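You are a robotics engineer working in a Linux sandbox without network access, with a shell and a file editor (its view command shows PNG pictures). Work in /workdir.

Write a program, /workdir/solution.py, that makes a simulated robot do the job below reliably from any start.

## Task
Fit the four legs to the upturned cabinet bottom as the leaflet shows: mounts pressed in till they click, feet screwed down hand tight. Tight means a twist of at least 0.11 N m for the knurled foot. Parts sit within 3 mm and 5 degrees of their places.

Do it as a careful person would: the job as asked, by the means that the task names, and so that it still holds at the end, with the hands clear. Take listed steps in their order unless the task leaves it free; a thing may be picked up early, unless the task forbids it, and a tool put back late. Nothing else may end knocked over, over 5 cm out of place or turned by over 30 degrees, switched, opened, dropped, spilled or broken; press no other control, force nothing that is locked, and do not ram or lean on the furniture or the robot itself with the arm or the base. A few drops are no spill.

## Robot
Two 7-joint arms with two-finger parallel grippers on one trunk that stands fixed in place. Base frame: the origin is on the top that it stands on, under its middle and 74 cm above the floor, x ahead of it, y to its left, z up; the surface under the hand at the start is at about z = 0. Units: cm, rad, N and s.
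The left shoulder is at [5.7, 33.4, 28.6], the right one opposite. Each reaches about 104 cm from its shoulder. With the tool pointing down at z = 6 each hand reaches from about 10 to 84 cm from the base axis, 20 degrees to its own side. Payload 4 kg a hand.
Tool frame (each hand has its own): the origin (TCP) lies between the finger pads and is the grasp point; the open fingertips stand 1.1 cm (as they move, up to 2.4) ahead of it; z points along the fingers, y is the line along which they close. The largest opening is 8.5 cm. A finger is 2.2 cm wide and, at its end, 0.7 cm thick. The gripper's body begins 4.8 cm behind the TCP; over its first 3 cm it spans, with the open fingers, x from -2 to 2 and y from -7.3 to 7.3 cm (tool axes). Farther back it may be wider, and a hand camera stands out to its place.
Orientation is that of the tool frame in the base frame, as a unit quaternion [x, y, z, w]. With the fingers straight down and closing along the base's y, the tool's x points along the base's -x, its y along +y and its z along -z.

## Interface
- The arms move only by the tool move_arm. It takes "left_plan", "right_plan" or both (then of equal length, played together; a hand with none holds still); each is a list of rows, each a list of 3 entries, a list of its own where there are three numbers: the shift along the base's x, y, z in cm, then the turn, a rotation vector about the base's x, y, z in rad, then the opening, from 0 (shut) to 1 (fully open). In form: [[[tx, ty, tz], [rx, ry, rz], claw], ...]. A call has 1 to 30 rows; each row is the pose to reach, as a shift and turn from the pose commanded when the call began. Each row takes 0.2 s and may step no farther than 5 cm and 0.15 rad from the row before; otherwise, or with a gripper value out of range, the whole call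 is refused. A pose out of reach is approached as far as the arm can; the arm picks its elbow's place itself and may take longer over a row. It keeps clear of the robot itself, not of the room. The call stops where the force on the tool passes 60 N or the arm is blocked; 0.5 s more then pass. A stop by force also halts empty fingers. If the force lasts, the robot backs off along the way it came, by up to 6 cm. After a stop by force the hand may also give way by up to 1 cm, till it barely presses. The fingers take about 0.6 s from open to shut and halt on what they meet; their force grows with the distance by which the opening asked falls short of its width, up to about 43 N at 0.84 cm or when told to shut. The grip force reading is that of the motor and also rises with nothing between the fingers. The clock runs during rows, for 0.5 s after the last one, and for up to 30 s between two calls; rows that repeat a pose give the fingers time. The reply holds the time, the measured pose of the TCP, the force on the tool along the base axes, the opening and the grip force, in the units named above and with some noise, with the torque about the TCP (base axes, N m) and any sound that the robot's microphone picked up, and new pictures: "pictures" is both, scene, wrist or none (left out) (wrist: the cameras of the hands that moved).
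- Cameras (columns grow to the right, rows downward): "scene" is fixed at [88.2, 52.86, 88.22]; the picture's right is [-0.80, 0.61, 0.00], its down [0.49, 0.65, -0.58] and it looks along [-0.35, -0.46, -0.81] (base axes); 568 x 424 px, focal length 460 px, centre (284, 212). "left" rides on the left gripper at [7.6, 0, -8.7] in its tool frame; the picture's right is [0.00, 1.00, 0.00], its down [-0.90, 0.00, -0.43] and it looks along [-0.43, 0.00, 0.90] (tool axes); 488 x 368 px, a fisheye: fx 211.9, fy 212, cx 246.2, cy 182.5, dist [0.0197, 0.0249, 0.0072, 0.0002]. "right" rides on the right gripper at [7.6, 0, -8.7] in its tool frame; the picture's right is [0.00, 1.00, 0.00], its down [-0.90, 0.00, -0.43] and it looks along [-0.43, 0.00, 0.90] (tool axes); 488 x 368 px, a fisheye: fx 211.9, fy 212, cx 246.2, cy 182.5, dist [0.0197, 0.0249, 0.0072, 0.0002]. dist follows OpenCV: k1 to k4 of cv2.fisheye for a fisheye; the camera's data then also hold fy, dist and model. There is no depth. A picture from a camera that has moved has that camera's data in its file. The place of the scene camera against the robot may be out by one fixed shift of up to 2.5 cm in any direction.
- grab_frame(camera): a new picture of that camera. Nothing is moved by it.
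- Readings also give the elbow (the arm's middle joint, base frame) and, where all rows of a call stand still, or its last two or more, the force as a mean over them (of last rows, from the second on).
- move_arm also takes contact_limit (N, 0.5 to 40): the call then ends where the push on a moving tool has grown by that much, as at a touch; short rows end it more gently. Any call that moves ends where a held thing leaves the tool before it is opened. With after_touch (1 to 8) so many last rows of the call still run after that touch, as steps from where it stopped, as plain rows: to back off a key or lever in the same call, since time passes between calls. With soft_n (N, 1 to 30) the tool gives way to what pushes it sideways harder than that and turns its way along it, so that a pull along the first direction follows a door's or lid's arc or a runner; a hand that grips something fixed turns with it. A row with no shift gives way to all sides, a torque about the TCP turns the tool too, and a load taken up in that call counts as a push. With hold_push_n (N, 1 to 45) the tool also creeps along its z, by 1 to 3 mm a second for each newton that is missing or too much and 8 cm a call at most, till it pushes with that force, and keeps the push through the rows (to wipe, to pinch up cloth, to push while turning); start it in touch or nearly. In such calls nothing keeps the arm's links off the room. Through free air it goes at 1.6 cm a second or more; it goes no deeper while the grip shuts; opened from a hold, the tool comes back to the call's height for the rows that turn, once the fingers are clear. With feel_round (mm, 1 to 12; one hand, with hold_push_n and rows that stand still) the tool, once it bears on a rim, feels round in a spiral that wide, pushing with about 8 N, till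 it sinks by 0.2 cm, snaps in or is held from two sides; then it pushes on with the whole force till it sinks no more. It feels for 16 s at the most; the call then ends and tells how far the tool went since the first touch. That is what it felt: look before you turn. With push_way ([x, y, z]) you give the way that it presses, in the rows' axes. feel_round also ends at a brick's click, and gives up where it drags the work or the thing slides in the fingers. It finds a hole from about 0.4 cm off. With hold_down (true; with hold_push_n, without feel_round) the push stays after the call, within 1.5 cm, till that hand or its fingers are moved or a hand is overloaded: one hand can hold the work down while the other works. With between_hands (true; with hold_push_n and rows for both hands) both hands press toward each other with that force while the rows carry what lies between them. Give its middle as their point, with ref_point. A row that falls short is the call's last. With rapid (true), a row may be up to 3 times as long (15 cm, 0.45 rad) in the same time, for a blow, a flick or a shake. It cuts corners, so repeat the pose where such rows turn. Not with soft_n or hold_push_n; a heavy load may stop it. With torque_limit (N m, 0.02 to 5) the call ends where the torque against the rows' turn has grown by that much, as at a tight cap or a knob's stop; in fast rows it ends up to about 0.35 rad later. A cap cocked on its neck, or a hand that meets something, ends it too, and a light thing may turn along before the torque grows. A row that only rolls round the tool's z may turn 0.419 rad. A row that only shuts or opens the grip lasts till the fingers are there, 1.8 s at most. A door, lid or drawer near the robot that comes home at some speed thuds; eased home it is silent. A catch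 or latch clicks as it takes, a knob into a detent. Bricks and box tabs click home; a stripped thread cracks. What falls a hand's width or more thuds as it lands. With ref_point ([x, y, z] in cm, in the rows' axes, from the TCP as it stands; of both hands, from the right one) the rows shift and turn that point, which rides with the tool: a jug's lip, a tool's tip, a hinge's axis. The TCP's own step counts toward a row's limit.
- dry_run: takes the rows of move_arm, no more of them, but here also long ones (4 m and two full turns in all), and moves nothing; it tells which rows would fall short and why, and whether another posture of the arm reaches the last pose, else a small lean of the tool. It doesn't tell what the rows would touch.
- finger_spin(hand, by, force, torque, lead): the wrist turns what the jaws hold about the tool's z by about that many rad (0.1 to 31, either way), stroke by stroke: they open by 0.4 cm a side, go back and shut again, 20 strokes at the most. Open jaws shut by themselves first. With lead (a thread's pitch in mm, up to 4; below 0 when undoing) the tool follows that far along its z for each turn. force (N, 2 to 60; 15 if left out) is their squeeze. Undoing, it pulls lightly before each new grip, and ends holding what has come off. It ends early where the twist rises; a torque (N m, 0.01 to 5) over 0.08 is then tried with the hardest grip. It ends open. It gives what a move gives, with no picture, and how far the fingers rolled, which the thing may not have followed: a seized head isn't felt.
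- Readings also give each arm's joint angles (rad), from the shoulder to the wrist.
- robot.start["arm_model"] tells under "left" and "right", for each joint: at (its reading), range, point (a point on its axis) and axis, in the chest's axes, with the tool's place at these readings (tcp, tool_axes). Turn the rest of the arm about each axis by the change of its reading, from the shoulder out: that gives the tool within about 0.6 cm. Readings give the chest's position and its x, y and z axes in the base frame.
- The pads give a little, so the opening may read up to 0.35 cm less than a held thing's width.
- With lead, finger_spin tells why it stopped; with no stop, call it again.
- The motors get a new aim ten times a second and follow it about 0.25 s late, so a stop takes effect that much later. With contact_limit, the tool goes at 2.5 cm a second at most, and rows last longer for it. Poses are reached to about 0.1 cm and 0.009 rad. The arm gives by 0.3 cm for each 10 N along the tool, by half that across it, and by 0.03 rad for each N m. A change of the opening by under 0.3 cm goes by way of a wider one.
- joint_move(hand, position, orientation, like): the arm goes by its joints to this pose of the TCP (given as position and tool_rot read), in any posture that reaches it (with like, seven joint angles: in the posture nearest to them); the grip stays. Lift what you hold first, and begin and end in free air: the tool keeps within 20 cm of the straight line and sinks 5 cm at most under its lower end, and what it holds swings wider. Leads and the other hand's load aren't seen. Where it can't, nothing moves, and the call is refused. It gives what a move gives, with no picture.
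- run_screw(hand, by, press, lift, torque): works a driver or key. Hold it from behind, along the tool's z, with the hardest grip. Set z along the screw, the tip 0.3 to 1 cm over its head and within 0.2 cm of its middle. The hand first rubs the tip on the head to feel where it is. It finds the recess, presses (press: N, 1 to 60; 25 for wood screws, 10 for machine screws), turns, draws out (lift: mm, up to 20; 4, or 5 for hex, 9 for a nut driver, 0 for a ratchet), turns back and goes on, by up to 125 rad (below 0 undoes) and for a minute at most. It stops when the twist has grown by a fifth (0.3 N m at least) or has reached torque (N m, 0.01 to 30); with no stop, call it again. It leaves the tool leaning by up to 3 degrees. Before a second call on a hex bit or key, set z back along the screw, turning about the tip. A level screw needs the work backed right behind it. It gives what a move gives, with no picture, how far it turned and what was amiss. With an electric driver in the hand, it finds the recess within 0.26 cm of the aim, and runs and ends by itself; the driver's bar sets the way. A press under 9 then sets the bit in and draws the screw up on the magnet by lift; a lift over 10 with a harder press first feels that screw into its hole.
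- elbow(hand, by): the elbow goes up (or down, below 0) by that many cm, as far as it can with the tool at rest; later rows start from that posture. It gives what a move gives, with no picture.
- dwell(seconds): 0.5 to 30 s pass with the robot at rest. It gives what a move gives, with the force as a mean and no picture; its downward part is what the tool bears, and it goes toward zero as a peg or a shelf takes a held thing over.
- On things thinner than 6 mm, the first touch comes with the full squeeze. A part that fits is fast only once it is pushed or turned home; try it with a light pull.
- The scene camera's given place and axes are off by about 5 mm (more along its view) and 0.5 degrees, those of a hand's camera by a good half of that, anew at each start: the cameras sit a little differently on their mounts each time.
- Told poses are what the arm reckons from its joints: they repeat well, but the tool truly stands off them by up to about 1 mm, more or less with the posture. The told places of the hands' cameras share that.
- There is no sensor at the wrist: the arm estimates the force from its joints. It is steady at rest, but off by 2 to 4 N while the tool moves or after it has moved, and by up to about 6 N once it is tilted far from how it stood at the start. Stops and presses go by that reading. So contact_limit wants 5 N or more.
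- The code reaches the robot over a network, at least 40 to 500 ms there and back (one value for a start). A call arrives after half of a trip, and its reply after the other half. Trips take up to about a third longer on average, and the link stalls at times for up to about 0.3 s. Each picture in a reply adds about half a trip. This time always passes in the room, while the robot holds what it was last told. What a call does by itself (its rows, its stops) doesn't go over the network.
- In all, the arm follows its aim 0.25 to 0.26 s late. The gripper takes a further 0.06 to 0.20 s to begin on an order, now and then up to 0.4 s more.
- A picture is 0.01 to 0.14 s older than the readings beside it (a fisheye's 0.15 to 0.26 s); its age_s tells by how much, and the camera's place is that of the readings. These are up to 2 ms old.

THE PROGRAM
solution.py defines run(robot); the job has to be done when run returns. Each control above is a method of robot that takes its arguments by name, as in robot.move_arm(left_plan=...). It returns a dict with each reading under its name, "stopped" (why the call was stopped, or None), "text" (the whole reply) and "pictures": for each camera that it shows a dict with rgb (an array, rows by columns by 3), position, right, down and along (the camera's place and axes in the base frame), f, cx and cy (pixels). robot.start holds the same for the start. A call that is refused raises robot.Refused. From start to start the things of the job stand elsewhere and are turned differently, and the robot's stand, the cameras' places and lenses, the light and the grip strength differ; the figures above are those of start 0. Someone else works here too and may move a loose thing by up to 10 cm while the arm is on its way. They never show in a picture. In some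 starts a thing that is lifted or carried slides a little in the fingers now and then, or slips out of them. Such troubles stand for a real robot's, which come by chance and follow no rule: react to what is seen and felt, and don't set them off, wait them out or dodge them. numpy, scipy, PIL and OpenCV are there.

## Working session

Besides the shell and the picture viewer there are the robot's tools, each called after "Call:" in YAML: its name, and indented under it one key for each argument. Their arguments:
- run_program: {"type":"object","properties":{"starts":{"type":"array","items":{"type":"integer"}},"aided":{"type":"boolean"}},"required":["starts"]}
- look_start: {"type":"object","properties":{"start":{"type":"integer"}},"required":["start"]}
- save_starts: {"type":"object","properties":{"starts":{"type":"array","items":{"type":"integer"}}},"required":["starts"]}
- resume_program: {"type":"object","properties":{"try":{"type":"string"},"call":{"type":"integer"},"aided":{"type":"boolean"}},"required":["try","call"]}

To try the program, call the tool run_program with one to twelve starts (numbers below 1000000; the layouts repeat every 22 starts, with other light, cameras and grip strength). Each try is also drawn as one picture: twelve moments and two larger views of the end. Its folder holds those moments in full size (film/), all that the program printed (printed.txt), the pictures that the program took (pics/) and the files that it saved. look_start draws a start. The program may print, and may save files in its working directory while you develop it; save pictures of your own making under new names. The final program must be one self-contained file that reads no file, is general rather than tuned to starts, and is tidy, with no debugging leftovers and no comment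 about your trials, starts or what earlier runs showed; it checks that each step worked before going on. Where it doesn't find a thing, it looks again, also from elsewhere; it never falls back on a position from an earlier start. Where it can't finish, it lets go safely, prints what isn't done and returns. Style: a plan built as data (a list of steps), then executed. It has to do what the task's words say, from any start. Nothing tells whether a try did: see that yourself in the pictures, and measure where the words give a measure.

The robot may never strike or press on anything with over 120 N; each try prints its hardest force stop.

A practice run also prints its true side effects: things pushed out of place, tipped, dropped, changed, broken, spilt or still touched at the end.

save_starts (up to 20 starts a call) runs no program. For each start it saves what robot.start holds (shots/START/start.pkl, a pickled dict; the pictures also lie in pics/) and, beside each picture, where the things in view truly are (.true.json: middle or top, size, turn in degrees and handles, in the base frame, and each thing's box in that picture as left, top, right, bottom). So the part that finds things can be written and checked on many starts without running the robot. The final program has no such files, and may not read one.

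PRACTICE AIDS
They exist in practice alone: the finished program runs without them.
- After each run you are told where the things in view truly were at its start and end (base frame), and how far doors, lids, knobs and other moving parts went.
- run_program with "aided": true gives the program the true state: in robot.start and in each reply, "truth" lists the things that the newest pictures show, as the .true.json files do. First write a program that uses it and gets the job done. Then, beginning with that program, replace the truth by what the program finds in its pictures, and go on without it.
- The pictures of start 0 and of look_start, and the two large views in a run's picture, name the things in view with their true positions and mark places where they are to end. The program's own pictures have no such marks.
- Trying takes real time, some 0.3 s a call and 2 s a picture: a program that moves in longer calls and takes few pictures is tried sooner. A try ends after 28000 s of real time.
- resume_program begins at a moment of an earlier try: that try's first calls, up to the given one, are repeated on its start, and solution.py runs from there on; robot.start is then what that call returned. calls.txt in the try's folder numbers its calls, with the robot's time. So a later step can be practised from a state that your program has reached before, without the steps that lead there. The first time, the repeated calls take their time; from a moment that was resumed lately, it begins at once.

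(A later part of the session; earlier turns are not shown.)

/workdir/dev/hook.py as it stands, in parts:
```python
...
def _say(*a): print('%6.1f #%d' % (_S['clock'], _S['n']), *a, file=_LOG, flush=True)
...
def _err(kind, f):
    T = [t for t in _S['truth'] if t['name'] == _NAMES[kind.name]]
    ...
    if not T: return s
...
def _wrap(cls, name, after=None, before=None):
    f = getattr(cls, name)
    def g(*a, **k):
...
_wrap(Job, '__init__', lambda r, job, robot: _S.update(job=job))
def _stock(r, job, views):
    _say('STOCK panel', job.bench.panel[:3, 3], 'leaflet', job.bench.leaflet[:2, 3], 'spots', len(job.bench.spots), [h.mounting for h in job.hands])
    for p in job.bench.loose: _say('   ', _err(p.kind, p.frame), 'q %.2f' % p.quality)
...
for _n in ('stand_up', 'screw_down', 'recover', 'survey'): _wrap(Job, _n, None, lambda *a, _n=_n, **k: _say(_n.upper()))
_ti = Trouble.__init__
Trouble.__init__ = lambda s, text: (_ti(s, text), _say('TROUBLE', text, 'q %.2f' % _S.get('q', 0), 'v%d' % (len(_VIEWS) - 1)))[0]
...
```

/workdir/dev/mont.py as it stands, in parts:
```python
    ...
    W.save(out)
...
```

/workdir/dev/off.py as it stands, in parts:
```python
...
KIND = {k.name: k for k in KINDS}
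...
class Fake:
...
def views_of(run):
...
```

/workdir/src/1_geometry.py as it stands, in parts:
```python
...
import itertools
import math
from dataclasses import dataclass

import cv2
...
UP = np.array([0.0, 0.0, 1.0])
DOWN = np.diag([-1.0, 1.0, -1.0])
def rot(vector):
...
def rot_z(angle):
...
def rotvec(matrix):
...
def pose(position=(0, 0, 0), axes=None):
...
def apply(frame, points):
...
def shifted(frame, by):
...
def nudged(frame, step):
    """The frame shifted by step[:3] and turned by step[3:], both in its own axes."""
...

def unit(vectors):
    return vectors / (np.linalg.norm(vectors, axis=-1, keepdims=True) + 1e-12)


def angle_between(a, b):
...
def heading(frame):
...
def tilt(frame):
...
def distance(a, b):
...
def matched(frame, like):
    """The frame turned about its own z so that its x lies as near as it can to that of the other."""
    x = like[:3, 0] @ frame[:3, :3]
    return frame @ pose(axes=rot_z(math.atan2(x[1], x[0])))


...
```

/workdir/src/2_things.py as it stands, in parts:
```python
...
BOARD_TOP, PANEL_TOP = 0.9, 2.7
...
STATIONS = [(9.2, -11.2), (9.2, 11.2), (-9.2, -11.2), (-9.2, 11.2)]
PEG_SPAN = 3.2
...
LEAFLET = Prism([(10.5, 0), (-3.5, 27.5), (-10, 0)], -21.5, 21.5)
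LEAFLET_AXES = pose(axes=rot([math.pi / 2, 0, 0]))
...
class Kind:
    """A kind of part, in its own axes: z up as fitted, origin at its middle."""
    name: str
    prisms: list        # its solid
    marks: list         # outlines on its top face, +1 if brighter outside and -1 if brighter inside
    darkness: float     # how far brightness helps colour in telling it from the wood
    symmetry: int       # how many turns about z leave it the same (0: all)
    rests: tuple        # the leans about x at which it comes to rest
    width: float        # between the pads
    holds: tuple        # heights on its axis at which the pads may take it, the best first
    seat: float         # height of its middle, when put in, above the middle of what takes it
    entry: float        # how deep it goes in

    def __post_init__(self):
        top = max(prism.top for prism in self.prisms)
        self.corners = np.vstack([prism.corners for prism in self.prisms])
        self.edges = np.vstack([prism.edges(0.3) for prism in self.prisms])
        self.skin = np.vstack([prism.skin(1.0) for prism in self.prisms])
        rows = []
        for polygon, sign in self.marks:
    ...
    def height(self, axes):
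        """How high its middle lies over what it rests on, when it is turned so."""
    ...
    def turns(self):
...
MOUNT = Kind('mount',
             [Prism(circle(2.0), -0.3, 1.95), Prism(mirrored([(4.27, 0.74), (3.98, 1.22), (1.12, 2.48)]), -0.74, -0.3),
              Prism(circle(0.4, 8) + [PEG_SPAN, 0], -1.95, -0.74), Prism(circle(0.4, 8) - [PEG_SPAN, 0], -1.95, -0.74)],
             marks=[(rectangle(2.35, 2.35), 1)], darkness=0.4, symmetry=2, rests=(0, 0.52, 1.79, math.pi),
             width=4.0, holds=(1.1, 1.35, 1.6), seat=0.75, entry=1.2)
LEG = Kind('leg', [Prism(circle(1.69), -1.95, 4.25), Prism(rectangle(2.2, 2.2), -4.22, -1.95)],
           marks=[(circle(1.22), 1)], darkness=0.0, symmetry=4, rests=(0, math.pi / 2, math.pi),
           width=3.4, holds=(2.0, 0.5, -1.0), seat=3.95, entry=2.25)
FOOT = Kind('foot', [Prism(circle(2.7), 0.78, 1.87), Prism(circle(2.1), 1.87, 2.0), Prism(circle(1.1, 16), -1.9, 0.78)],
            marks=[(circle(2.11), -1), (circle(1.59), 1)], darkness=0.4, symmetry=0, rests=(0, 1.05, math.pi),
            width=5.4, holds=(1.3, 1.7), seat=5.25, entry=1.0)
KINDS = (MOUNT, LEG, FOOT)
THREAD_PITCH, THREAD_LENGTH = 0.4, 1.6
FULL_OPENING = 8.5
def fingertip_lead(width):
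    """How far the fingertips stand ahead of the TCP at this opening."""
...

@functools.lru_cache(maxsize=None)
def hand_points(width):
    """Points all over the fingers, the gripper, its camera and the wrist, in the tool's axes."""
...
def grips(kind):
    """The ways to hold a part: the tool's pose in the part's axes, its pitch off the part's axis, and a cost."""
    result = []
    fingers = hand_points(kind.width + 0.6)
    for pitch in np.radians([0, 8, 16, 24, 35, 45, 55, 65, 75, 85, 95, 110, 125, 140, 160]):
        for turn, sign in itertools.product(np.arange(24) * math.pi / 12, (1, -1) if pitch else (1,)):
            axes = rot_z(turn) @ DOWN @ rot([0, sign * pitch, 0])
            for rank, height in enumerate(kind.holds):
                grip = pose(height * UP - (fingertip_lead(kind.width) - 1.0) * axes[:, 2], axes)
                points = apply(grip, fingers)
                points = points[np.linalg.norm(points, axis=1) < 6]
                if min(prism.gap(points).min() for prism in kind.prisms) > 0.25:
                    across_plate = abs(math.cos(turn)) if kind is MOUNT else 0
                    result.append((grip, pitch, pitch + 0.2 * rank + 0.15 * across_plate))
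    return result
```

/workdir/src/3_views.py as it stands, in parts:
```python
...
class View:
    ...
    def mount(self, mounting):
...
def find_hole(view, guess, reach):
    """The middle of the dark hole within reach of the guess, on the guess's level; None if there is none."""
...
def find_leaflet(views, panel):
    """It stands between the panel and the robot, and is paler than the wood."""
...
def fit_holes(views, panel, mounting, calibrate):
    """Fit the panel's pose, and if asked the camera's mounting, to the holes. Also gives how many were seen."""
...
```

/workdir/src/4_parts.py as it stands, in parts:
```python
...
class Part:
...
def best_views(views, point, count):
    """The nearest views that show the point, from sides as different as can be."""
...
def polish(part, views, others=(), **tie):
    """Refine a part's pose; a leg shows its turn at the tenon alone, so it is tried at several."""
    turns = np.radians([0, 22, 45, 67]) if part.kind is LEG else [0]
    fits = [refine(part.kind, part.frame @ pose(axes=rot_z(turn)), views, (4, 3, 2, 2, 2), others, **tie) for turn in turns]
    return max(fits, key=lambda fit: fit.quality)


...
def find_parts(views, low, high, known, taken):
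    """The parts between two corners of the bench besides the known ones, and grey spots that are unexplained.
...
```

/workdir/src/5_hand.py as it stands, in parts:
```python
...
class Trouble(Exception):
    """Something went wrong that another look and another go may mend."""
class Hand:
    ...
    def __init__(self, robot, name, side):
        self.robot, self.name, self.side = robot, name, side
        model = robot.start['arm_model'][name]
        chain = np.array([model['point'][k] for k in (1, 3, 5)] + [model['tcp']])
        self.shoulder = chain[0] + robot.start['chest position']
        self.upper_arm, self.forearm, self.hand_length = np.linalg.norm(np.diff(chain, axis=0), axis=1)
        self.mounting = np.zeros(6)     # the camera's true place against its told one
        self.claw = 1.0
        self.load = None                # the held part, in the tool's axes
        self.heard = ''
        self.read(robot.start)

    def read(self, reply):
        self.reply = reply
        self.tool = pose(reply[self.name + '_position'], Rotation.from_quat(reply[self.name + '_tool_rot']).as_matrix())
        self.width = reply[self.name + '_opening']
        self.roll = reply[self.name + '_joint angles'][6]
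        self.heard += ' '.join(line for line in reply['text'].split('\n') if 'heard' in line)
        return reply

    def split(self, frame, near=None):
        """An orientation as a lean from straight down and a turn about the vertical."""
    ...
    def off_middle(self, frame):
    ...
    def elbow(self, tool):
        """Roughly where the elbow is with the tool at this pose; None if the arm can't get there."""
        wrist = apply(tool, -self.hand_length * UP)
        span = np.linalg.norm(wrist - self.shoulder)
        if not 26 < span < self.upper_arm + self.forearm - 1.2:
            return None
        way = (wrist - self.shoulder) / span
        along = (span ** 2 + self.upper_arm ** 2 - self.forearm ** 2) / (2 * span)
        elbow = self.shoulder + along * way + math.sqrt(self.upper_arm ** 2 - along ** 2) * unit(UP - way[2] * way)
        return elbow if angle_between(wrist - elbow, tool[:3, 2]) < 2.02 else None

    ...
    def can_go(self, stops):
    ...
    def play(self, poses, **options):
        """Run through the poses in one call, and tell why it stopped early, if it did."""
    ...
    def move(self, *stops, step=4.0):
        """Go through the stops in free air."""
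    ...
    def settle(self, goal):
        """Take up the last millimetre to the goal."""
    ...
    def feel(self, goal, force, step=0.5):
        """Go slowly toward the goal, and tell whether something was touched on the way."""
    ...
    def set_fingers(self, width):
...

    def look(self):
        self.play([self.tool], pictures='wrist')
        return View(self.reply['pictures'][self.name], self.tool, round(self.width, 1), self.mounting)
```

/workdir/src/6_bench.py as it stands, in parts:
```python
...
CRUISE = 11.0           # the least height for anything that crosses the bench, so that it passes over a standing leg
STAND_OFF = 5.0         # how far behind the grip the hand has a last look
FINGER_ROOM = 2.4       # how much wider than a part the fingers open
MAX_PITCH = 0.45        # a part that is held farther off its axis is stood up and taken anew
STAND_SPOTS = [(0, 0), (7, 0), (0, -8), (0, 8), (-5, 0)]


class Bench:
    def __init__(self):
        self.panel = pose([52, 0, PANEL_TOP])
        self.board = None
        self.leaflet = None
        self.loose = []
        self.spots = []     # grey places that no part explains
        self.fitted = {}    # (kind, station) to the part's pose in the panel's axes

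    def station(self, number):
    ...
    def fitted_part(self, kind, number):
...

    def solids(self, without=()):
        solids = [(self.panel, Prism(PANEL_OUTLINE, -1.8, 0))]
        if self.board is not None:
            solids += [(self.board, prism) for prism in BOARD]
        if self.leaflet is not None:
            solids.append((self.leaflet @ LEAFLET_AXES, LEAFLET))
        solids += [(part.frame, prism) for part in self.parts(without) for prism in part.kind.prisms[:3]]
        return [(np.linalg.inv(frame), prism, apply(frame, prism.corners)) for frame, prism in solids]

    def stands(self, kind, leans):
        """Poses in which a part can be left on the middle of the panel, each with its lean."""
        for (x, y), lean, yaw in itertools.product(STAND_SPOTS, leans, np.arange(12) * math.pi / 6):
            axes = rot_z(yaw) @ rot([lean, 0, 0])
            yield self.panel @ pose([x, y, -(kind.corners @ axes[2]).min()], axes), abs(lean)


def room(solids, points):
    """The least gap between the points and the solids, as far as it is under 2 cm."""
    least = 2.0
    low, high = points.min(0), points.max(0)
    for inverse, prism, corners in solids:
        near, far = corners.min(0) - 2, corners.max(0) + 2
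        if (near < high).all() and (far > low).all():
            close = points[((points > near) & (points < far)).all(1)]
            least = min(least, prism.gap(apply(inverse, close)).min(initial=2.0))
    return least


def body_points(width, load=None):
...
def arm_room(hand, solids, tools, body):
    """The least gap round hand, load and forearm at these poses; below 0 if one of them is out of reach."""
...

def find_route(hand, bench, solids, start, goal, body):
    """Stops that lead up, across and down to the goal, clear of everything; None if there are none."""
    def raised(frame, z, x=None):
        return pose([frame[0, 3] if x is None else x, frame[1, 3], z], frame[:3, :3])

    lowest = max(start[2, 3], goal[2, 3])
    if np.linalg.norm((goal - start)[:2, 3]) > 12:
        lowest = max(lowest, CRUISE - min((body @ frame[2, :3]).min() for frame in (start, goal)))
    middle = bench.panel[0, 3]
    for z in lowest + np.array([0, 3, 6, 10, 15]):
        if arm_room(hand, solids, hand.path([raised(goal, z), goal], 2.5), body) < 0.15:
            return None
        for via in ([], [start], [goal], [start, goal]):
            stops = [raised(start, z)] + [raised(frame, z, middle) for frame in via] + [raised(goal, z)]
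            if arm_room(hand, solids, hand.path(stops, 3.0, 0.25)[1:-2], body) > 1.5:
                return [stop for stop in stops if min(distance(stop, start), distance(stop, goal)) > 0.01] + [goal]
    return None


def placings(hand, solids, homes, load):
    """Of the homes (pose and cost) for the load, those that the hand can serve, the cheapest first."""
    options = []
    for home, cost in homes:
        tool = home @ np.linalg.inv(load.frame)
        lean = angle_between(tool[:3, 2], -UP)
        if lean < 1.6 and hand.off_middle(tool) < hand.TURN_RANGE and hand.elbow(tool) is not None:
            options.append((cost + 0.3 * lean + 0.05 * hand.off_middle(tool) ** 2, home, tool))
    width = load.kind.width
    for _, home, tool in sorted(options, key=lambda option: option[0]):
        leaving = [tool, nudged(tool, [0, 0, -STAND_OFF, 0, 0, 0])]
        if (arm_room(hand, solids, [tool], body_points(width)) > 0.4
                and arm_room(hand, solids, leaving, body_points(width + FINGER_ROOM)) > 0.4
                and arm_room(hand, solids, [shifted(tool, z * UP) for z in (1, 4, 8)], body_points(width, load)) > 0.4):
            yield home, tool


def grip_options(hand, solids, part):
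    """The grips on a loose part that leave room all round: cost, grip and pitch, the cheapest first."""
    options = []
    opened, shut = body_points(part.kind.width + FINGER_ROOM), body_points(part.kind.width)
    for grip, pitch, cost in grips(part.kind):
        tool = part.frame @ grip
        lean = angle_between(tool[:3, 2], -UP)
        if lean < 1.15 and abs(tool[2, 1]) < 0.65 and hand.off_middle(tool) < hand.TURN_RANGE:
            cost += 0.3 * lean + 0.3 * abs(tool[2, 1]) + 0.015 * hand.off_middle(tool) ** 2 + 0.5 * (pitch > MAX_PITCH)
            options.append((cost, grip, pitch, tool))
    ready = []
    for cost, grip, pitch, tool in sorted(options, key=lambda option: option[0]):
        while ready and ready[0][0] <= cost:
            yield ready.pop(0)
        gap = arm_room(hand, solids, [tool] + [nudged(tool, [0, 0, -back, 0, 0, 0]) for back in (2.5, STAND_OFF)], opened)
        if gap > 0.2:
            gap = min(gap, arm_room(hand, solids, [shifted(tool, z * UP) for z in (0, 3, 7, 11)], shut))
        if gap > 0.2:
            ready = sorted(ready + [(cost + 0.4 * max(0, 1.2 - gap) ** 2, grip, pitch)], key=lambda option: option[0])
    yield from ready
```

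```bash
cd /workdir && cp -r src dev/src_v1 && python - <<'EOF'
p='src/2_things.py'
s=open(p).read()
s=s.replace("""    holds: tuple        # heights on its axis at which the pads may take it, the best first
""","""    holds: tuple        # heights on its axis at which the pads may take it, the best first
    flats: range        # directions about z, in degrees, from which the pads may take it
""")
s=s.replace("width=4.0, holds=(1.1, 1.35, 1.6), seat","width=4.0, holds=(1.1, 1.35, 1.6, 2.0), flats=range(0, 360, 15), seat")
s=s.replace("width=3.4, holds=(2.0, 0.5, -1.0), seat","width=3.3, holds=(2.0, 0.5, -1.0), flats=range(15, 360, 30), seat")
s=s.replace("width=5.4, holds=(1.3, 1.7), seat","width=5.3, holds=(1.3, 1.7), flats=range(0, 360, 15), seat")
s=s.replace("[0, 8, 16, 24, 35, 45, 55, 65, 75, 85, 95, 110, 125, 140, 160]","[0, 8, 16, 24, 35, 45, 55, 65, 75, 85, 95, 105, 115, 125, 140, 160]")
s=s.replace("itertools.product(np.arange(24) * math.pi / 12, (1, -1)","itertools.product(np.radians(kind.flats), (1, -1)")
open(p,'w').write(s)
p='src/5_hand.py'
s=open(p).read()
s=s.replace("self.forearm - 1.2:","self.forearm - 0.9:")
s=s.replace("""        self.heard = ''
        self.read(robot.start)""","""        self.latched = None             # whether a mount was last heard to snap in or to pop out
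        self.read(robot.start)""")
s=s.replace("""        self.heard += ' '.join(line for line in reply['text'].split('\\n') if 'heard' in line)
""","""        self.twist = reply[self.name + '_moment'][2]
        for sound in re.findall('snap|pop', ' '.join(re.findall('heard:.*', reply['text']))):
            self.latched = sound == 'snap'
""")
open(p,'w').write(s)
p='src/1_geometry.py'
s=open(p).read()
s=s.replace("import math\n","import math\nimport re\n")
open(p,'w').write(s)

p='src/6_bench.py'
s=open(p).read()
s=s.replace("""        self.spots = []     # grey places that no part explains
        self.fitted = {}    # (kind, station) to the part's pose in the panel's axes
""","""        self.fitted = {}    # (kind, station) to the part's pose in the panel's axes
""")
s=s.replace("""    def solids(self, without=()):""","""    def missing(self, least_quality):
        \"\"\"Whether some part is neither fitted nor known that surely.\"\"\"
        kinds = [kind for kind, _ in self.fitted] + [part.kind for part in self.loose if part.quality > least_quality]
        return any(kinds.count(kind) < len(STATIONS) for kind in KINDS)

    def in_leaflet(self, points):
        return LEAFLET.gap(apply(np.linalg.inv(self.leaflet @ LEAFLET_AXES), points)) < -1.0

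    def solids(self, without=()):""")
a=s.index("    def stands(self, kind, leans):"); b=s.index("def room(")
s=s[:a]+'''    def base(self, kind, number):
        """The pose of what takes a part at a station: the pair of holes, the mount or the leg."""
        return self.station(number) if kind is MOUNT else self.fitted_part(BELOW[kind], number).frame

    def stands(self, kind, most):
        """Poses in which a part can be left on the middle of the panel, each with its lean, which is under most."""
        leans = {sign * lean for lean in kind.rests + ((TIPPING_BACK,) if kind is MOUNT else ()) for sign in (1, -1)}
        result = []
        for (x, y), lean, yaw in itertools.product(STAND_SPOTS, sorted(leans), np.arange(12) * math.pi / 6):
            axes = rot_z(yaw) @ rot([lean, 0, 0])
            if abs(lean) < most:
                result.append((self.panel @ pose([x, y, kind.height(axes)], axes), abs(lean)))
        return result


def seats(kind, base, lift=0.0):
    """The poses in which a part is home on its base, or lifted above that."""
    return [base @ pose((kind.seat + lift) * UP) @ turn for turn in kind.turns()]


'''+s[b:]
s=s.replace("""STAND_SPOTS = [(0, 0), (7, 0), (0, -8), (0, 8), (-5, 0)]
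""","""TIPPING_BACK = 0.75     # a mount that is let go at this lean tips back onto its pegs
STAND_SPOTS = [(0, 0), (7, 0), (0, -8), (0, 8), (-5, 0)]
BELOW = {LEG: MOUNT, FOOT: LEG}
""")
s=s.replace('''def grip_options(hand, solids, part):
    """The grips on a loose part that leave room all round: cost, grip and pitch, the cheapest first."""''','''def grip_options(hand, solids, part, most_pitch):
    """The grips on a loose part that leave room all round, the best first."""''')
s=s.replace("        if lean < 1.15 and abs(tool[2, 1])","        if pitch < most_pitch and lean < 1.15 and abs(tool[2, 1])")
a=s.index("            cost += 0.3 * lean + 0.3 * abs(tool[2, 1])")
s=s[:a]+'''            options.append((cost + 0.3 * lean + 0.3 * abs(tool[2, 1]) + 0.015 * hand.off_middle(tool) ** 2, grip, tool))
    ready = []
    for cost, grip, tool in sorted(options, key=lambda option: option[0]):
        while ready and ready[0][0] <= cost:
            yield ready.pop(0)[1]
        gap = arm_room(hand, solids, [backed(tool, back) for back in (0, 2.5, STAND_OFF)], opened)
        if gap > 0.2:
            gap = min(gap, arm_room(hand, solids, [shifted(tool, z * UP) for z in (0, 3, 7, 11)], shut))
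        if gap > 0.2:
            ready = sorted(ready + [(cost + 0.4 * max(0, 1.2 - gap) ** 2, grip)], key=lambda option: option[0])
    for _, grip in ready:
        yield grip


'''
s=s.replace("leaving = [tool, nudged(tool, [0, 0, -STAND_OFF, 0, 0, 0])]","leaving = [tool, backed(tool, STAND_OFF)]")
open(p,'w').write(s)
p='src/1_geometry.py'
s=open(p).read()
s=s.replace('''def unit(vectors):''','''def backed(tool, by):
    return tool @ pose(-by * UP)


def rolled(frame, angle):
    return frame @ pose(axes=rot_z(angle))


def unit(vectors):''')
s=s.replace("    return frame @ pose(axes=rot_z(math.atan2(x[1], x[0])))","    return rolled(frame, math.atan2(x[1], x[0]))")
open(p,'w').write(s)
p='src/4_parts.py'
s=open(p).read()
s=s.replace("part.frame @ pose(axes=rot_z(turn))","rolled(part.frame, turn)")
open(p,'w').write(s)
EOF
cat > src/7_job.py <<'EOF'
# ---------------------------------------------------------------- the job

# Poses of the tool to look from, as: ahead of the panel's middle, to the hand's own side, height, turn, lean about y.
PANEL_LOOKS = [(0, 0, 22, 0, 0), (3, 0, 16, 0, -0.25), (0, 4, 18, 1.5, 0), (-2, 2, 20, 3.0, 0)]
SURVEY_LOOKS = [(6, 4, 22, 3.0, -0.1), (7, 22, 22, 3.0, 0), (7, 38, 22, 3.0, 0), (-6, 36, 24, 1.6, 0),
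                (-10, 42, 24, 0, 0.2), (-10, 24, 24, 0, 0.2), (7, 18, 23, 0, 0), (7, 38, 23, 0, 0)]
CLOSE_LOOKS = [(3, 6, 19, 0.3, 0), (0, -3, 19, 1.6, 0), (-2, 5, 19, 3.0, 0), (2, 2, 19, 4.4, 0)]
BENCH_CORNERS = np.array([[-36, -46], [24, 48]])    # round the panel's middle
LIKELY, SURE = 0.45, 0.62                           # qualities of a fit
TIGHT = 0.15                                        # N m: the 0.11 asked for, and the reading's noise


class Job:
    def __init__(self, robot):
        self.robot = robot
        self.hands = [Hand(robot, 'right', -1), Hand(robot, 'left', 1)]
        self.bench = Bench()

    # ------------------------------------------------------------ getting about

    def park(self, hand):
        goal = pose([46, self.bench.panel[1, 3] + 47 * hand.side, 29], rot_z(hand.split(hand.tool)[1]) @ DOWN)
        if distance(hand.tool, goal) > 8:
            self.go(hand, goal)

    def take_turn(self, hand):
        for other in self.hands:
            if other is not hand:
                self.park(other)

    def route(self, hand, goal, width=None, then=()):
        """Stops to the goal, if there is a clear way and the arm can follow it and go on from there."""
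        body = body_points(width or hand.width, hand.load)
        stops = find_route(hand, self.bench, hand.tool, goal, body)
        return stops if stops and hand.can_go([*stops, *then]) else None

    def go(self, hand, goal):
        stops = self.route(hand, goal)
        if not stops:
            raise Trouble(f'the {hand.name} hand has no clear way')
        hand.move(*stops)

    def hand_for(self, point):
        return self.hands[int(point[1] > self.bench.panel[1, 3])]

    def look_round(self, hand, middle, looks):
        """Views from those of the looks round the middle that the hand can get to."""
        self.take_turn(hand)
        views = []
        for ahead, aside, z, turn, lean in looks:
            axes = rot([0, lean, 0]) @ rot_z(turn * hand.side) @ DOWN
            stops = self.route(hand, pose([middle[0] + ahead, middle[1] + aside * hand.side, z], axes), FULL_OPENING)
            if stops:
                hand.claw = 1.0
                hand.move(*stops)
                views.append(hand.look())
        return views

    # ------------------------------------------------------------ looking

    def find_panel(self):
        """Find the panel by its outline, and tell whether it is somewhere else than was thought."""
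        bench = self.bench
        for hand, looks in itertools.product(self.hands, ([(0, 0, 25, 0, 0)], [(0, 14, 28, 0, 0), (0, -10, 28, 0, 0)])):
            panel, quality = find_panel(self.look_round(hand, bench.panel[:2, 3], looks))
            if quality > 0.5:
                if np.linalg.norm((panel - bench.panel)[:2, 3]) > 0.8 or abs(heading(panel) - heading(bench.panel)) > 0.04:
                    bench.panel = panel
                return
        raise Trouble('the panel is not to be seen')

    def get_bearings(self):
        """Find the panel, set both cameras right by its holes, and find the leaflet and the parts."""
        self.find_panel()
        views = []
        for hand in self.hands:
            own = self.look_round(hand, self.bench.panel[:2, 3], PANEL_LOOKS + SURVEY_LOOKS)
            panel, hand.mounting, holes = fit_holes(own, self.bench.panel, hand.mounting, True)
            if holes < 20:
                raise Trouble('too few holes are to be seen in the panel')
            self.bench.panel = pose(panel[:3, 3], rot_z(heading(panel)))
            views += own
        self.bench.board = shifted(self.bench.panel, -PANEL_TOP * UP)
        self.take_full_stock(views)

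    def survey(self):
        self.find_panel()
        self.take_full_stock([view for hand in self.hands for view in self.look_round(hand, self.bench.board[:2, 3], SURVEY_LOOKS)])

    def take_full_stock(self, views):
        bench = self.bench
        bench.leaflet = find_leaflet(views, bench.board)[0]
        spots = self.take_stock(views, *(bench.board[:2, 3] + BENCH_CORNERS))
        for spot in [part.frame[:3, 3] for part in bench.loose if part.quality < SURE] + spots[:6]:
            if bench.missing(SURE):
                self.look_closer(spot)

    def take_stock(self, views, low, high):
        """Bring the loose parts between two corners up to date, and tell the grey spots that none explains."""
        bench = self.bench
        for part in [part for part in bench.loose if np.all((low < part.frame[:2, 3]) & (part.frame[:2, 3] < high))]:
            bench.loose.remove(part)
            near = best_views(views, part.frame[:3, 3], 4)
            if len(near) > 1:
                fit = polish(refine(part.kind, part.frame, near, others=bench.parts()), near, bench.parts())
                if fit.quality > SURE:
                    bench.loose.append(fit)
        parts, spots = find_parts(views, low, high, bench.parts(), bench.in_leaflet)
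        bench.loose += parts
        return spots

    def look_closer(self, spot):
        """Look at a place from several sides, and take what is there into stock."""
        board = self.bench.board[:2, 3]
        views = self.look_round(self.hand_for(spot), [np.clip(spot[0], board[0] - 12, board[0] + 10), spot[1]], CLOSE_LOOKS)
        self.take_stock(views, np.maximum(spot[:2] - 7, board + BENCH_CORNERS[0]), np.minimum(spot[:2] + 7, board + BENCH_CORNERS[1]))

    def measure_load(self, hand, view, thorough=False):
        """Bring the held part's pose in the hand up to date."""
        kind, others, slack = hand.load.kind, self.bench.parts(), (0.3, 0.3, 0.3, 0.1, 0.1, 0.3)
        fit = refine(kind, view.tool @ hand.load.frame, [view], others=others, slack=slack)
        if fit.quality < 0.55:
            starts = [view.tool @ pose([x, 0, z], rot([0, swing, 0])) @ hand.load.frame
                      for x in (-0.7, 0, 0.7) for z in (-0.5, 0.5, 1.5) for swing in (-0.3, 0, 0.3)]
            fit = max([fit] + [refine(kind, start, [view], others=others) for start in starts], key=lambda part: part.evidence)
        if thorough:
            fit = polish(fit, [view], others, slack=slack)
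        if fit.quality < LIKELY:
            raise Trouble(f'the {kind.name} does not sit well in the hand')
        hand.load.frame = np.linalg.inv(view.tool) @ fit.frame

    def measure_base(self, kind, number, view):
        """The pose of what takes the part at a station, as the view shows it."""
        base = self.bench.base(kind, number)
        if kind is MOUNT:
            holes = [find_hole(view, apply(base, [side * PEG_SPAN, 0, 0]), 1.3) for side in (-1, 1)]
            if any(hole is None for hole in holes) or abs(np.linalg.norm(holes[1] - holes[0]) - 2 * PEG_SPAN) > 0.2:
                raise Trouble('the holes are not where they were')
            span = holes[1] - holes[0]
            return pose((holes[0] + holes[1]) / 2, rot_z(math.atan2(span[1], span[0])))
        fit = refine(BELOW[kind], base, [view], (9, 6, 4, 3, 2, 2), self.bench.parts([(BELOW[kind], number)]),
                     slack=(1, 1, 0.02, 0.003, 0.003, 0.1 if kind is LEG else 0.003))
        if fit.quality < 0.5:
            raise Trouble(f'the {fit.kind.name} is not where it was')
        return fit.frame

    def is_in_place(self, hand, kind, number):
        """Whether a fitted part is seen where it belongs: from where the hand is, or else from round about."""
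        frame, others = self.bench.fitted_part(kind, number).frame, self.bench.parts([(kind, number)])
        for again in (False, True):
            views = self.look_round(hand, frame[:2, 3], [(0, 0, 22, turn, 0) for turn in (0.5, 2.5, 4.5)]) if again else [hand.look()]
            fit = refine(kind, frame, views, others=others, slack=(0.3, 0.3, 0.3, 0.05, 0.05, 0.05))
            if fit.quality > 0.5 and distance(fit.frame, frame) < 0.45:
                return True
        return False

    # ------------------------------------------------------------ taking and leaving parts

    def grip_plans(self, part, number):
        """Ways to take a part, the best first: the hand, the grip, and stands for it (None: straight to the station)."""
        kind, bench = part.kind, self.bench
        around, base = bench.solids([part]), bench.base(kind, number)
        aside, station_aside = (frame[1, 3] - bench.panel[1, 3] for frame in (part.frame, base))
        hands = [hand for hand in sorted(self.hands, key=lambda hand: -hand.side * (aside + station_aside)) if hand.side * aside > -18]
        poised, at_station = [(seat, 0) for seat in seats(kind, base, kind.entry)], bench.solids([part, (BELOW.get(kind), number)])
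        for hand in hands:
            for grip in grip_options(hand, around, part, MAX_PITCH):
                if any(placings(hand, at_station, poised, Part(kind, np.linalg.inv(grip)))):
                    yield hand, grip, None
        for most, hand in itertools.product((max(0.1, tilt(part.frame) - 0.4), tilt(part.frame) + 0.4), hands):
            stands = bench.stands(kind, most)
            for grip in grip_options(hand, around, part, math.pi):
                if any(placings(hand, around, stands, Part(kind, np.linalg.inv(grip)))):
                    yield hand, grip, stands

    def reach_for(self, kind, number):
        """Bring a hand to just behind a grip on the nearest loose part of this kind that can be taken."""
        parts = [part for part in self.bench.loose if part.kind is kind]
        if not parts:
            raise Trouble(f'no loose {kind.name} is to be found')
        opened = kind.width + FINGER_ROOM
        for part in sorted(parts, key=lambda part: (part.quality < SURE, distance(part.frame, self.bench.panel) > 10,
                                                    distance(part.frame, self.bench.station(number)))):
            for hand, grip, stands in itertools.islice(self.grip_plans(part, number), 60):
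                self.take_turn(hand)
                tool = part.frame @ grip
                stops = self.route(hand, backed(tool, STAND_OFF), opened, then=[tool, shifted(tool, 11 * UP)])
                if stops:
                    hand.claw = opened / FULL_OPENING
                    hand.move(*stops)
                    return hand, part, grip, stands
        raise Trouble(f'there is no way to take hold of a {kind.name}')

    def pick(self, hand, part, grip):
        """Make sure that the part is still there, grip it and lift it."""
        kind, view, others = part.kind, hand.look(), self.bench.parts([part])
        there = refine(kind, part.frame, [view], others=others, slack=(0.1, 0.1, 0.1, 0.05, 0.05, 0.3))
        if there.quality < LIKELY or distance(there.frame, part.frame) > 0.7:
            raise Trouble(f'the {kind.name} is no longer where it was')
        frame = matched(polish(there, [view, *part.views[:3]], others).frame, part.frame)
        tool = frame @ grip
        hand.move(backed(tool, STAND_OFF))
        if hand.feel(tool, 10) and distance(hand.tool, tool) > 0.3:
            raise Trouble(f'the fingers met something on the way to the {kind.name}')
        hand.set_fingers(0)
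        if abs(hand.width - kind.width) > 0.45:
            raise Trouble(f'the fingers missed the {kind.name}')
        self.bench.loose.remove(part)
        hand.load = Part(kind, np.linalg.inv(grip))
        hand.move(shifted(hand.tool, 4 * UP), step=1.0)

    def let_go(self, hand):
        hand.load = None
        hand.set_fingers(hand.width + FINGER_ROOM)
        hand.move(backed(hand.tool, STAND_OFF), step=1.5)
        hand.move(shifted(hand.tool, 2 * UP))

    def put_down(self, hand, stands):
        """Leave the held part on the most upright of the stands that the hand can serve, and tell where."""
        load = hand.load
        for home, tool in itertools.islice(placings(hand, self.bench.solids(), stands, load), 60):
            stops = self.route(hand, shifted(tool, 4 * UP), then=[tool, backed(tool, STAND_OFF)])
            if stops:
                break
        else:
            raise Trouble(f'there is no room to put the {load.kind.name} down')
        hand.move(*stops)
        try:
            self.measure_load(hand, hand.look())
            tool = (matched(home, hand.tool @ load.frame) if tilt(home) < 0.1 else home) @ np.linalg.inv(load.frame)
            hand.move(shifted(tool, 1.5 * UP))
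        except Trouble:
            if not hand.load:
                raise
        hand.feel(shifted(tool, -0.15 * UP), 7, 0.15)
        self.let_go(hand)
        return home[:3, 3]

    def carry_to_station(self, hand, number):
        """Take the held part beside its station, where the camera sees both, with a look at it over the bare panel."""
        kind, bench = hand.load.kind, self.bench
        poised = [(seat, 0) for seat in seats(kind, bench.base(kind, number), kind.entry)]
        for home, tool in placings(hand, bench.solids([(BELOW.get(kind), number)]), poised, hand.load):
            ahead = unit(tool[:3, 0] * [1, 1, 0])
            beside = shifted(tool, 3 * UP - 6.5 * ahead)
            middle = shifted(tool, (bench.panel - home)[:3, 3] * [1, 1, 0] - 3.25 * ahead)
            middle[2, 3] = max(beside[2, 3], CRUISE + 4)
            onward = find_route(hand, bench, middle, beside, body_points(kind.width, hand.load))
            stops = onward and self.route(hand, middle, then=[*onward, tool, shifted(tool, -kind.entry * UP)])
            if stops:
                hand.move(*stops)
                self.measure_load(hand, hand.look(), thorough=True)
                hand.move(*onward)
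                return
        raise Trouble(f'there is no way to bring the {kind.name} to its station')

    def insert(self, hand, number):
        """Line the held part up with its seat by sight, put it in and let go."""
        load, beside = hand.load, hand.tool
        for attempt in range(4):
            view = hand.look()
            self.measure_load(hand, view, thorough=attempt > 0)
            held = hand.tool @ load.frame
            seat = max(seats(load.kind, self.measure_base(load.kind, number, view)), key=lambda seat: seat[:3, 0] @ held[:3, 0])
            seat = seat if load.kind.symmetry else matched(seat, held)
            tool = seat @ np.linalg.inv(load.frame)
            hand.move(shifted(tool, (load.kind.entry + 2.5) * UP))
            hand.settle(shifted(tool, (load.kind.entry + 0.6) * UP))
            if self.press_in(hand, seat, search=attempt > 0):
                self.bench.fitted[load.kind, number] = np.linalg.inv(self.bench.panel) @ seat
                self.let_go(hand)
                return
            hand.move(shifted(tool, (load.kind.entry + 3) * UP), beside, step=1.5)
        raise Trouble(f'the {load.kind.name} does not go in')

    def press_in(self, hand, seat, search):
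        """Lower the held part into its seat, and tell whether it is home."""
        def proud():
            return (hand.tool @ hand.load.frame)[2, 3] - seat[2, 3]

        kind, hand.latched = hand.load.kind, None
        hand.feel(shifted(hand.tool, -(proud() + 0.6) * UP), 8, 0.25)
        if search and proud() > 0.6 * kind.entry:
            hand.play([hand.tool] * 3, hold_push_n=10, feel_round=3, push_way=[0, 0, -1])
        if kind is not MOUNT:
            return proud() < 0.4
        for force in (15, 28):
            if not hand.latched and proud() < 0.7 * kind.entry:
                hand.feel(shifted(hand.tool, -(proud() + 0.04 * force) * UP), force, 0.15)
        return hand.latched

    # ------------------------------------------------------------ screwing

    def tighten(self, hand):
        """Turn the foot on slowly till it resists, and give the twist that it bore: the reading's drop at letting go."""
        hand.set_fingers(0)
        for _ in range(5):
            if hand.play([rolled(hand.tool, 0.003 * row) for row in range(1, 31)], torque_limit=0.14):
                break
        hand.play([hand.tool] * 3)
        loaded = hand.twist
        hand.set_fingers(FOOT.width + 1)
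        return loaded - hand.twist

    def turn_till_tight(self, hand):
        """A light grip spins the foot down and the last bit goes slowly, since a hard twist unlatches the mount."""
        for _ in range(5):
            if hand.read(self.robot.finger_spin(hand=hand.name, by=28, force=5, torque=0.06, lead=10 * THREAD_PITCH))['stopped']:
                for _ in range(3):
                    twist = self.tighten(hand)
                    if twist >= TIGHT:
                        return twist
        raise Trouble('the foot does not come tight')

    def latch_again(self, hand):
        hand.set_fingers(0)
        for force in (15, 28):
            if not hand.latched:
                hand.feel(shifted(hand.tool, -0.05 * force * UP), force, 0.15)
        if not hand.latched:
            raise Trouble('the mount has popped out and does not click again')

    # ------------------------------------------------------------ the steps

    def fit(self, kind, number):
        """Fit a part at a station; one that can't go there as it is gripped is stood on the panel and taken anew."""
        for _ in range(5):
            if (kind, number) in self.bench.fitted:
                break
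            hand, part, grip, stands = self.reach_for(kind, number)
            self.pick(hand, part, grip)
            if stands:
                self.look_closer(self.put_down(hand, stands))
                continue
            self.carry_to_station(hand, number)
            self.insert(hand, number)
            if not self.is_in_place(hand, kind, number):
                del self.bench.fitted[kind, number]
                raise Trouble(f'the {kind.name} did not stay in its place')
        if (kind, number) not in self.bench.fitted:
            raise Trouble(f'the {kind.name} does not come to lie so that it can be fitted')

    def screw_down(self, number):
        bench = self.bench
        foot = bench.fitted_part(FOOT, number).frame
        hand = self.hand_for(foot[:3, 3])
        self.take_turn(hand)
        grip = pose((FOOT.holds[0] + fingertip_lead(FOOT.width) - 1.0) * UP, rot_z(hand.side * hand.MIDDLE_TURN) @ DOWN)
        hand.claw = (FOOT.width + FINGER_ROOM) / FULL_OPENING
        self.go(hand, shifted(grip, foot[:3, 3] + STAND_OFF * UP))
        view, others = hand.look(), bench.parts([(FOOT, number)])
        seen = max((refine(FOOT, shifted(foot, -down * UP), [view], others=others, slack=(0.2, 0.2, 0.5, 0.01, 0.01, 0.01))
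                    for down in (0, THREAD_LENGTH / 2, THREAD_LENGTH)), key=lambda part: part.evidence)
        if seen.quality < LIKELY:
            raise Trouble('the foot is not on its leg')
        tool = shifted(grip, seen.frame[:3, 3])
        hand.move(shifted(tool, 2 * UP))
        hand.settle(tool)
        hand.latched = True
        twist = self.turn_till_tight(hand)
        if not hand.latched:
            self.latch_again(hand)
        self.let_go(hand)
        on_top = bench.fitted[FOOT, number]
        bench.fitted[FOOT, number] = shifted(on_top, -THREAD_LENGTH * UP)
        if not self.is_in_place(hand, FOOT, number):
            bench.fitted[FOOT, number] = on_top
            raise Trouble('the foot has not gone all the way down')
        print(f'Foot {number + 1} is down and bore a twist of {twist:.2f} N m.')

    def clear_hands(self):
        for hand in self.hands:
            self.park(hand)

    def empty_hands(self):
        """Put down what is held, and draw the hands back from the bench."""
        for hand in self.hands:
            if hand.load and hand.still_holds():
                hand.move(shifted(hand.tool, 3 * UP), step=1.0)
                self.put_down(hand, self.bench.stands(hand.load.kind, 4))
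            elif hand.tool[2, 3] < 18:
                hand.set_fingers(hand.width + 1.5 * (hand.claw == 0))
                hand.move(backed(hand.tool, STAND_OFF), step=1.5)

    def recover(self):
        self.empty_hands()
        if self.bench.board is not None:
            self.survey()


def make_plan():
    numbers = range(len(STATIONS))
    plan = [('find the panel and the parts', Job.get_bearings, ())]
    plan += [(f'press in mount {number + 1}', Job.fit, (MOUNT, number)) for number in numbers]
    plan += [(f'put in leg {number + 1}', Job.fit, (LEG, number)) for number in numbers]
    for number in numbers:
        plan += [(f'put on foot {number + 1}', Job.fit, (FOOT, number)),
                 (f'screw down foot {number + 1}', Job.screw_down, (number,))]
    return plan + [('take the hands away', Job.clear_hands, ())]


def attempt(job, words, *calls):
    """Make the calls, and tell whether all went well."""
    try:
        for action, arguments in calls:
            action(job, *arguments)
        return True
    except (Trouble, job.robot.Refused) as trouble:
        print(f'{words}: {trouble}')
        return False


def run(robot):
    job = Job(robot)
    plan = make_plan()
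    for index, (words, action, arguments) in enumerate(plan):
        step, mend = (action, arguments), (Job.recover, ())
        if not attempt(job, words, step) and not any(attempt(job, words, mend, step) for _ in range(5)):
            attempt(job, 'let go', (Job.empty_hands, ()), (Job.clear_hands, ()))
            print('Not done: ' + '; '.join(step[0] for step in plan[index:]))
            return
    print('All four legs are fitted.')
EOF
python - <<'EOF'
p='/workdir/src/6_bench.py'
s=open(p).read()
s=s.replace("def find_route(hand, bench, solids, start, goal, body):","def find_route(hand, bench, start, goal, body):")
s=s.replace("    middle = bench.panel[0, 3]\n","    middle, solids = bench.panel[0, 3], bench.solids()\n")
open(p,'w').write(s)
p='/workdir/src/5_hand.py'
s=open(p).read()
s=s.replace('''    def look(self):''','''    def still_holds(self):
        try:
            self.set_fingers(0)
        except Trouble:
            return False
        return True

    def look(self):''')
open(p,'w').write(s)
p='/workdir/dev/hook.py'
s=open(p).read()
a=s.index("def _stock(");b=s.index("_ti = Trouble.__init__")
s=s[:a]+'''def _stock(r, job, views, low, high):
    full = high[0] - low[0] > 30
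    _say('STOCK' if full else 'closer', 'views', views and (views[0].n, views[-1].n), 'panel', job.bench.panel[:3, 3], 'leaflet', job.bench.leaflet[:2, 3], 'spots', np.array(r)[:, :2].round().tolist() if r else 0)
    for p in job.bench.loose:
        if np.all((low < p.frame[:2, 3]) & (p.frame[:2, 3] < high)): _say('    st', _err(p.kind, p.frame), 'q %.2f' % p.quality)
_wrap(Job, 'take_stock', _stock)
_wrap(Job, 'reach_for', lambda r, job, kind, n: _say('PICK', r[0].name, n, 'direct' if r[3] is None else 'via stand', _err(kind, r[1].frame)))
_wrap(Job, 'pick', lambda r, job, hand, part, grip: _say('  picked lean %.0f turn %.1f' % (np.degrees(np.linalg.norm(hand.split(hand.tool)[0])), hand.split(hand.tool)[1]), 'op', hand.width, 'load', hand.load.frame[:3, 3], 'pitch %.0f' % np.degrees(angle_between(hand.load.frame[:3, 2], -UP))))
_refine = refine
def refine(*a, **k):
    p = _refine(*a, **k); _S['q'] = p.quality; _S['fit'] = p; return p
_polish = polish
def polish(*a, **k):
    p = _polish(*a, **k); _S['q'] = p.quality; return p
def _moved(hand):
    d = np.linalg.inv(_S['before']) @ hand.load.frame
    return 'moved %.2f %s' % (np.linalg.norm(d[:3, 3]), np.degrees(rotvec(d[:3, :3])).round())
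_wrap(Job, 'measure_load', lambda r, job, hand, view, **k: _say('  v%d load' % view.n, _moved(hand), 'op', hand.width, 'q %.2f' % _S['q'], _err(hand.load.kind, view.tool @ hand.load.frame)),
      lambda job, hand, view, **k: _S.update(before=hand.load.frame.copy()))
_wrap(Job, 'measure_base', lambda r, job, kind, n, view: _say('  v%d base' % view.n, 'q %.2f' % _S['q'], _err(BELOW[kind], r) if kind in BELOW else (r[:3, 3], round(math.degrees(heading(r)), 1))))
_wrap(Job, 'press_in', lambda r, job, hand, seat, search: _say('  PRESSED' if r else '  MISSED', hand.load.kind.name, 'search', search, 'proud %.2f' % ((hand.tool @ hand.load.frame)[2, 3] - seat[2, 3]), hand.latched))
_wrap(Job, 'is_in_place', lambda r, job, hand, kind, n: _say('  INPLACE', r, 'q %.2f' % _S['q'], 'off', _S['fit'].frame[:3, 3] - job.bench.fitted_part(kind, n).frame[:3, 3], _err(kind, job.bench.fitted_part(kind, n).frame)))
_wrap(Job, 'tighten', lambda r, job, hand: _say('  TWIST %.2f' % r, hand.latched))
for _n in ('put_down', 'screw_down', 'recover', 'survey', 'latch_again'): _wrap(Job, _n, None, lambda *a, _n=_n, **k: _say(_n.upper()))
'''+s[b:]
open(p,'w').write(s)
EOF
./mk.sh
cat > dev/t3.py <<'EOF'
exec(open('/workdir/dev/off.py').read())
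for run, rng, mid in (('runs/014_start100', range(26, 43), np.array([53.09, -6.94])), ('runs/014_start101', range(1, 25), np.array([52.97, -2.02]))):
    V = views_of(run)
    views = [V[i] for i in rng]
    job = Job(Fake(12)); b = job.bench
    b.panel = pose([*mid, 2.6]); b.board = shifted(b.panel, -PANEL_TOP * UP); b.leaflet = find_leaflet(views, b.board)[0]
    t = time.time()
    spots = job.take_stock(views, *(mid + BENCH_CORNERS))
    print(time.time() - t)
    for p in b.loose:
        t = time.time(); plan = next(job.grip_plans(p, 0), None) if p.kind is MOUNT else None
        print(p.kind.name, p.frame[:3, 3], round(p.quality, 2), round(np.degrees(tilt(p.frame))), plan and (plan[0].name, (p.frame @ plan[1])[:3, 2], plan[2] and len(plan[2])), round(time.time() - t, 1))
    print(np.array(spots).reshape(-1, 3) - np.append(mid, 0))
EOF
python dev/t3.py
```

```text
1404 solution.py
12.841506242752075
leg [69.37 16.47  4.99] 0.85 0 None 0.0
leg [63.27 31.87  5.02] 0.83 0 None 0.0
leg [43.17 35.77  5.01] 0.74 1 None 0.0
mount [ 31.48 -37.58   1.74] 0.96 0 ('right', array([ 0.01,  0.  , -1.  ]), None) 0.7
foot [ 45.74 -39.08   2.78] 0.82 2 None 0.0
foot [ 60.32 -45.69   2.79] 0.88 2 None 0.0
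leg [37.67 30.66  4.98] 0.72 1 None 0.0
mount [ 70.28 -44.47   2.29] 0.88 8 ('right', array([-0.11, -0.09, -0.99]), None) 0.1
foot [53.39 31.26  2.79] 0.9 1 None 0.0
foot [35.17 22.17  1.87] 0.83 4 None 0.0
mount [ 73.59 -33.23   2.24] 0.75 102 None 0.1
mount [ 57.32 -31.83   3.23] 0.78 94 ('right', array([ 0.49,  0.  , -0.87]), 300) 0.2
[[-34.84 -45.07   7.78]
 [-29.04  21.9    7.75]]
19.22130274772644
leg [62.8  39.67  5.05] 0.89 0 None 0.0
leg [72.21  4.61  4.19] 0.66 0 None 0.0
leg [69.22 28.18  5.04] 0.9 0 None 0.0
leg [44.3  39.22  5.06] 0.85 0 None 0.0
foot [ 43.23 -43.38   2.96] 0.87 1 None 0.0
foot [ 30.67 -37.31   2.  ] 0.89 1 None 0.0
mount [ 50.85 -27.08   3.03] 0.89 0 ('right', array([ 0., -0., -1.]), None) 0.1
mount [ 54.54 -34.86   3.02] 0.91 6 ('right', array([-0.  , -0.11, -0.99]), None) 0.1
foot [50.37 21.37  2.98] 0.9 1 None 0.0
mount [ 62.65 -27.09   3.03] 0.91 0 ('right', array([-0., -0., -1.]), None) 0.1
foot [34.51 33.15  1.92] 0.8 58 None 0.0
mount [ 70.24 -39.29   2.35] 0.76 22 ('right', array([-0.14,  0.22, -0.97]), None) 0.1
[[ -3.95 -45.62   9.17]
 [-34.79 -45.02   7.17]
 [ -7.51 -45.56   7.42]
 [  0.56 -45.81   7.75]
 [ 22.22   7.97   2.65]
 [-25.35  19.1    5.4 ]]
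```

```bash
cd /workdir && cat > dev/t1.py <<'EOF'
exec(open('/workdir/dev/off.py').read())
V = views_of('runs/014_start100')
job = Job(Fake(12)); b = job.bench
b.panel = pose([53.09, -6.94, 2.55]); b.board = shifted(b.panel, -PANEL_TOP * UP); b.leaflet = pose([22.2, -6.2, 0])
b.loose = [Part(KIND[k], f) for k, f in V[52].log['parts']]
part = [p for p in b.loose if p.frame[0, 3] > 72][0]
h = job.hands[0]
around = b.solids([part])
for grip, pitch, cost in grips(MOUNT):
    tool = part.frame @ grip
    lean = angle_between(tool[:3, 2], -UP)
    if lean < 1.15 and abs(tool[2, 1]) < 0.65 and pitch > 1.5 and h.split(tool)[1] < -1.5:
        span = [np.linalg.norm(apply(t, -h.hand_length * UP) - h.shoulder) for t in (tool, backed(tool, 5), shifted(tool, 11 * UP))]
        print(round(np.degrees(pitch)), grip[:3,3], tool[:3, 2], 'turn %.1f' % h.split(tool)[1], np.array(span), round(room(around, apply(tool, body_points(6.4))), 2), round(room(around, apply(tool, body_points(4.0))), 2))
EOF
python dev/t1.py
```

```text
95 [0.   1.27 1.24] [-0.12  0.01 -0.99] turn -3.3 [73.11 74.22 74.73] 1.43 0.98
95 [0.   1.27 1.49] [-0.12  0.01 -0.99] turn -3.3 [73.35 74.46 74.96] 1.38 0.93
95 [0.   1.27 1.89] [-0.12  0.01 -0.99] turn -3.3 [73.74 74.83 75.32] 1.3 0.84
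```

```bash
cd /workdir && python - <<'EOF'
p='src/2_things.py'
s=open(p).read()
a=s.index("@functools.lru_cache(maxsize=None)\ndef grips(kind):")
s=s[:a]+'''def grip_at(kind, axes, height, depth=1.0):
    """The tool's pose that brings the pads to this height on a part's axis, with the fingertips depth past it."""
    return pose(height * UP - (fingertip_lead(kind.width) - depth) * axes[:, 2], axes)


@functools.lru_cache(maxsize=None)
def grips(kind):
    """The ways to hold a part: the tool's pose in the part's axes, its pitch off the part's axis, and a cost."""
    result = []
    fingers = hand_points(round(kind.width + 0.6, 1))
    fingers = fingers[np.linalg.norm(fingers, axis=1) < 9]
    for pitch in np.radians([0, 8, 16, 24, 35, 45, 55, 65, 75, 85, 95, 102, 110, 120, 135, 150, 165, 180]):
        for turn, sign in itertools.product(np.radians(kind.flats), (1, -1) if 0 < pitch < math.pi else (1,)):
            axes = rot_z(turn) @ DOWN @ rot([0, sign * pitch, 0])
            cost = pitch + (0.15 * abs(math.cos(turn)) if kind is MOUNT else 0)
            for rank, height in enumerate(kind.holds):
                for depth in (1.0, 0.5):
                    grip = grip_at(kind, axes, height, depth)
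                    if min(prism.gap(apply(grip, fingers)).min() for prism in kind.prisms) > 0.2:
                        result.append((grip, pitch, cost + 0.2 * rank + 1.0 - depth))
                        break
    return result


'''
open(p,'w').write(s)
p='src/7_job.py'
s=open(p).read()
s=s.replace("pose((FOOT.holds[0] + fingertip_lead(FOOT.width) - 1.0) * UP, rot_z(hand.side * hand.MIDDLE_TURN) @ DOWN)","grip_at(FOOT, rot_z(hand.side * hand.MIDDLE_TURN) @ DOWN, FOOT.holds[0])")
open(p,'w').write(s)
EOF
python dev/t1.py; cat > dev/t4.py <<'EOF'
exec(open('/workdir/dev/off.py').read())
import collections
for k in KINDS:
    t = time.time(); G = grips(k)
    print(k.name, len(G), round(time.time() - t, 1), dict(collections.Counter(round(np.degrees(p)) for _, p, _ in G)))
EOF
python dev/t4.py
```

```text
95 [0.46 1.71 1.2 ] [-0.14 -0.25 -0.96] turn -3.2 [74.28 75.56 75.78] 0.93 0.79
95 [0.46 1.71 1.45] [-0.14 -0.25 -0.96] turn -3.2 [74.51 75.79 76.  ] 0.88 0.74
95 [0.46 1.71 1.85] [-0.14 -0.25 -0.96] turn -3.2 [74.89 76.16 76.36] 0.79 0.66
95 [0.   1.27 1.24] [-0.12  0.01 -0.99] turn -3.3 [73.11 74.22 74.73] 1.43 0.98
95 [0.   1.27 1.49] [-0.12  0.01 -0.99] turn -3.3 [73.35 74.46 74.96] 1.38 0.93
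95 [0.   1.27 1.89] [-0.12  0.01 -0.99] turn -3.3 [73.74 74.83 75.32] 1.3 0.84
95 [-0.46  1.71  1.2 ] [-0.08  0.26 -0.96] turn -3.3 [72.5  73.54 74.05] 0.96 0.82
95 [-0.46  1.71  1.45] [-0.08  0.26 -0.96] turn -3.3 [72.74 73.78 74.28] 0.91 0.76
95 [-0.46  1.71  1.85] [-0.08  0.26 -0.96] turn -3.3 [73.12 74.16 74.64] 0.83 0.68
102 [0.45 1.68 1.23] [-0.02 -0.26 -0.97] turn -3.2 [70.62 71.37 72.23] 1.0 0.87
102 [0.45 1.68 1.63] [-0.02 -0.26 -0.97] turn -3.2 [71.   71.73 72.58] 0.92 0.78
102 [0.   1.73 1.23] [ 0.   -0.01 -1.  ] turn -3.3 [69.52 70.11 71.32] 2.0 1.54
102 [0.   1.73 1.63] [ 0.   -0.01 -1.  ] turn -3.3 [69.9  70.48 71.68] 1.92 1.46
102 [-0.45  1.68  1.23] [ 0.04  0.25 -0.97] turn -3.3 [68.78 69.26 70.44] 1.04 0.89
102 [-0.45  1.68  1.63] [ 0.04  0.25 -0.97] turn -3.3 [69.16 69.64 70.8 ] 0.96 0.81
110 [0.   1.67 1.39] [ 0.14 -0.02 -0.99] turn -3.3 [65.36 65.27 67.21] 1.77 1.31
mount 1860 1.7 {0: 96, 8: 192, 16: 192, 24: 192, 35: 192, 45: 192, 55: 192, 65: 192, 75: 192, 85: 144, 95: 48, 102: 32, 110: 4}
leg 844 0.3 {0: 12, 8: 24, 16: 24, 24: 24, 35: 24, 45: 24, 55: 72, 65: 72, 75: 72, 85: 72, 95: 72, 102: 72, 110: 72, 120: 72, 135: 48, 150: 40, 165: 32, 180: 16}
foot 1632 0.5 {0: 48, 8: 96, 16: 96, 24: 96, 35: 96, 45: 96, 55: 96, 65: 96, 75: 96, 85: 96, 95: 96, 102: 96, 110: 96, 120: 96, 135: 96, 150: 96, 165: 96, 180: 48}
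```

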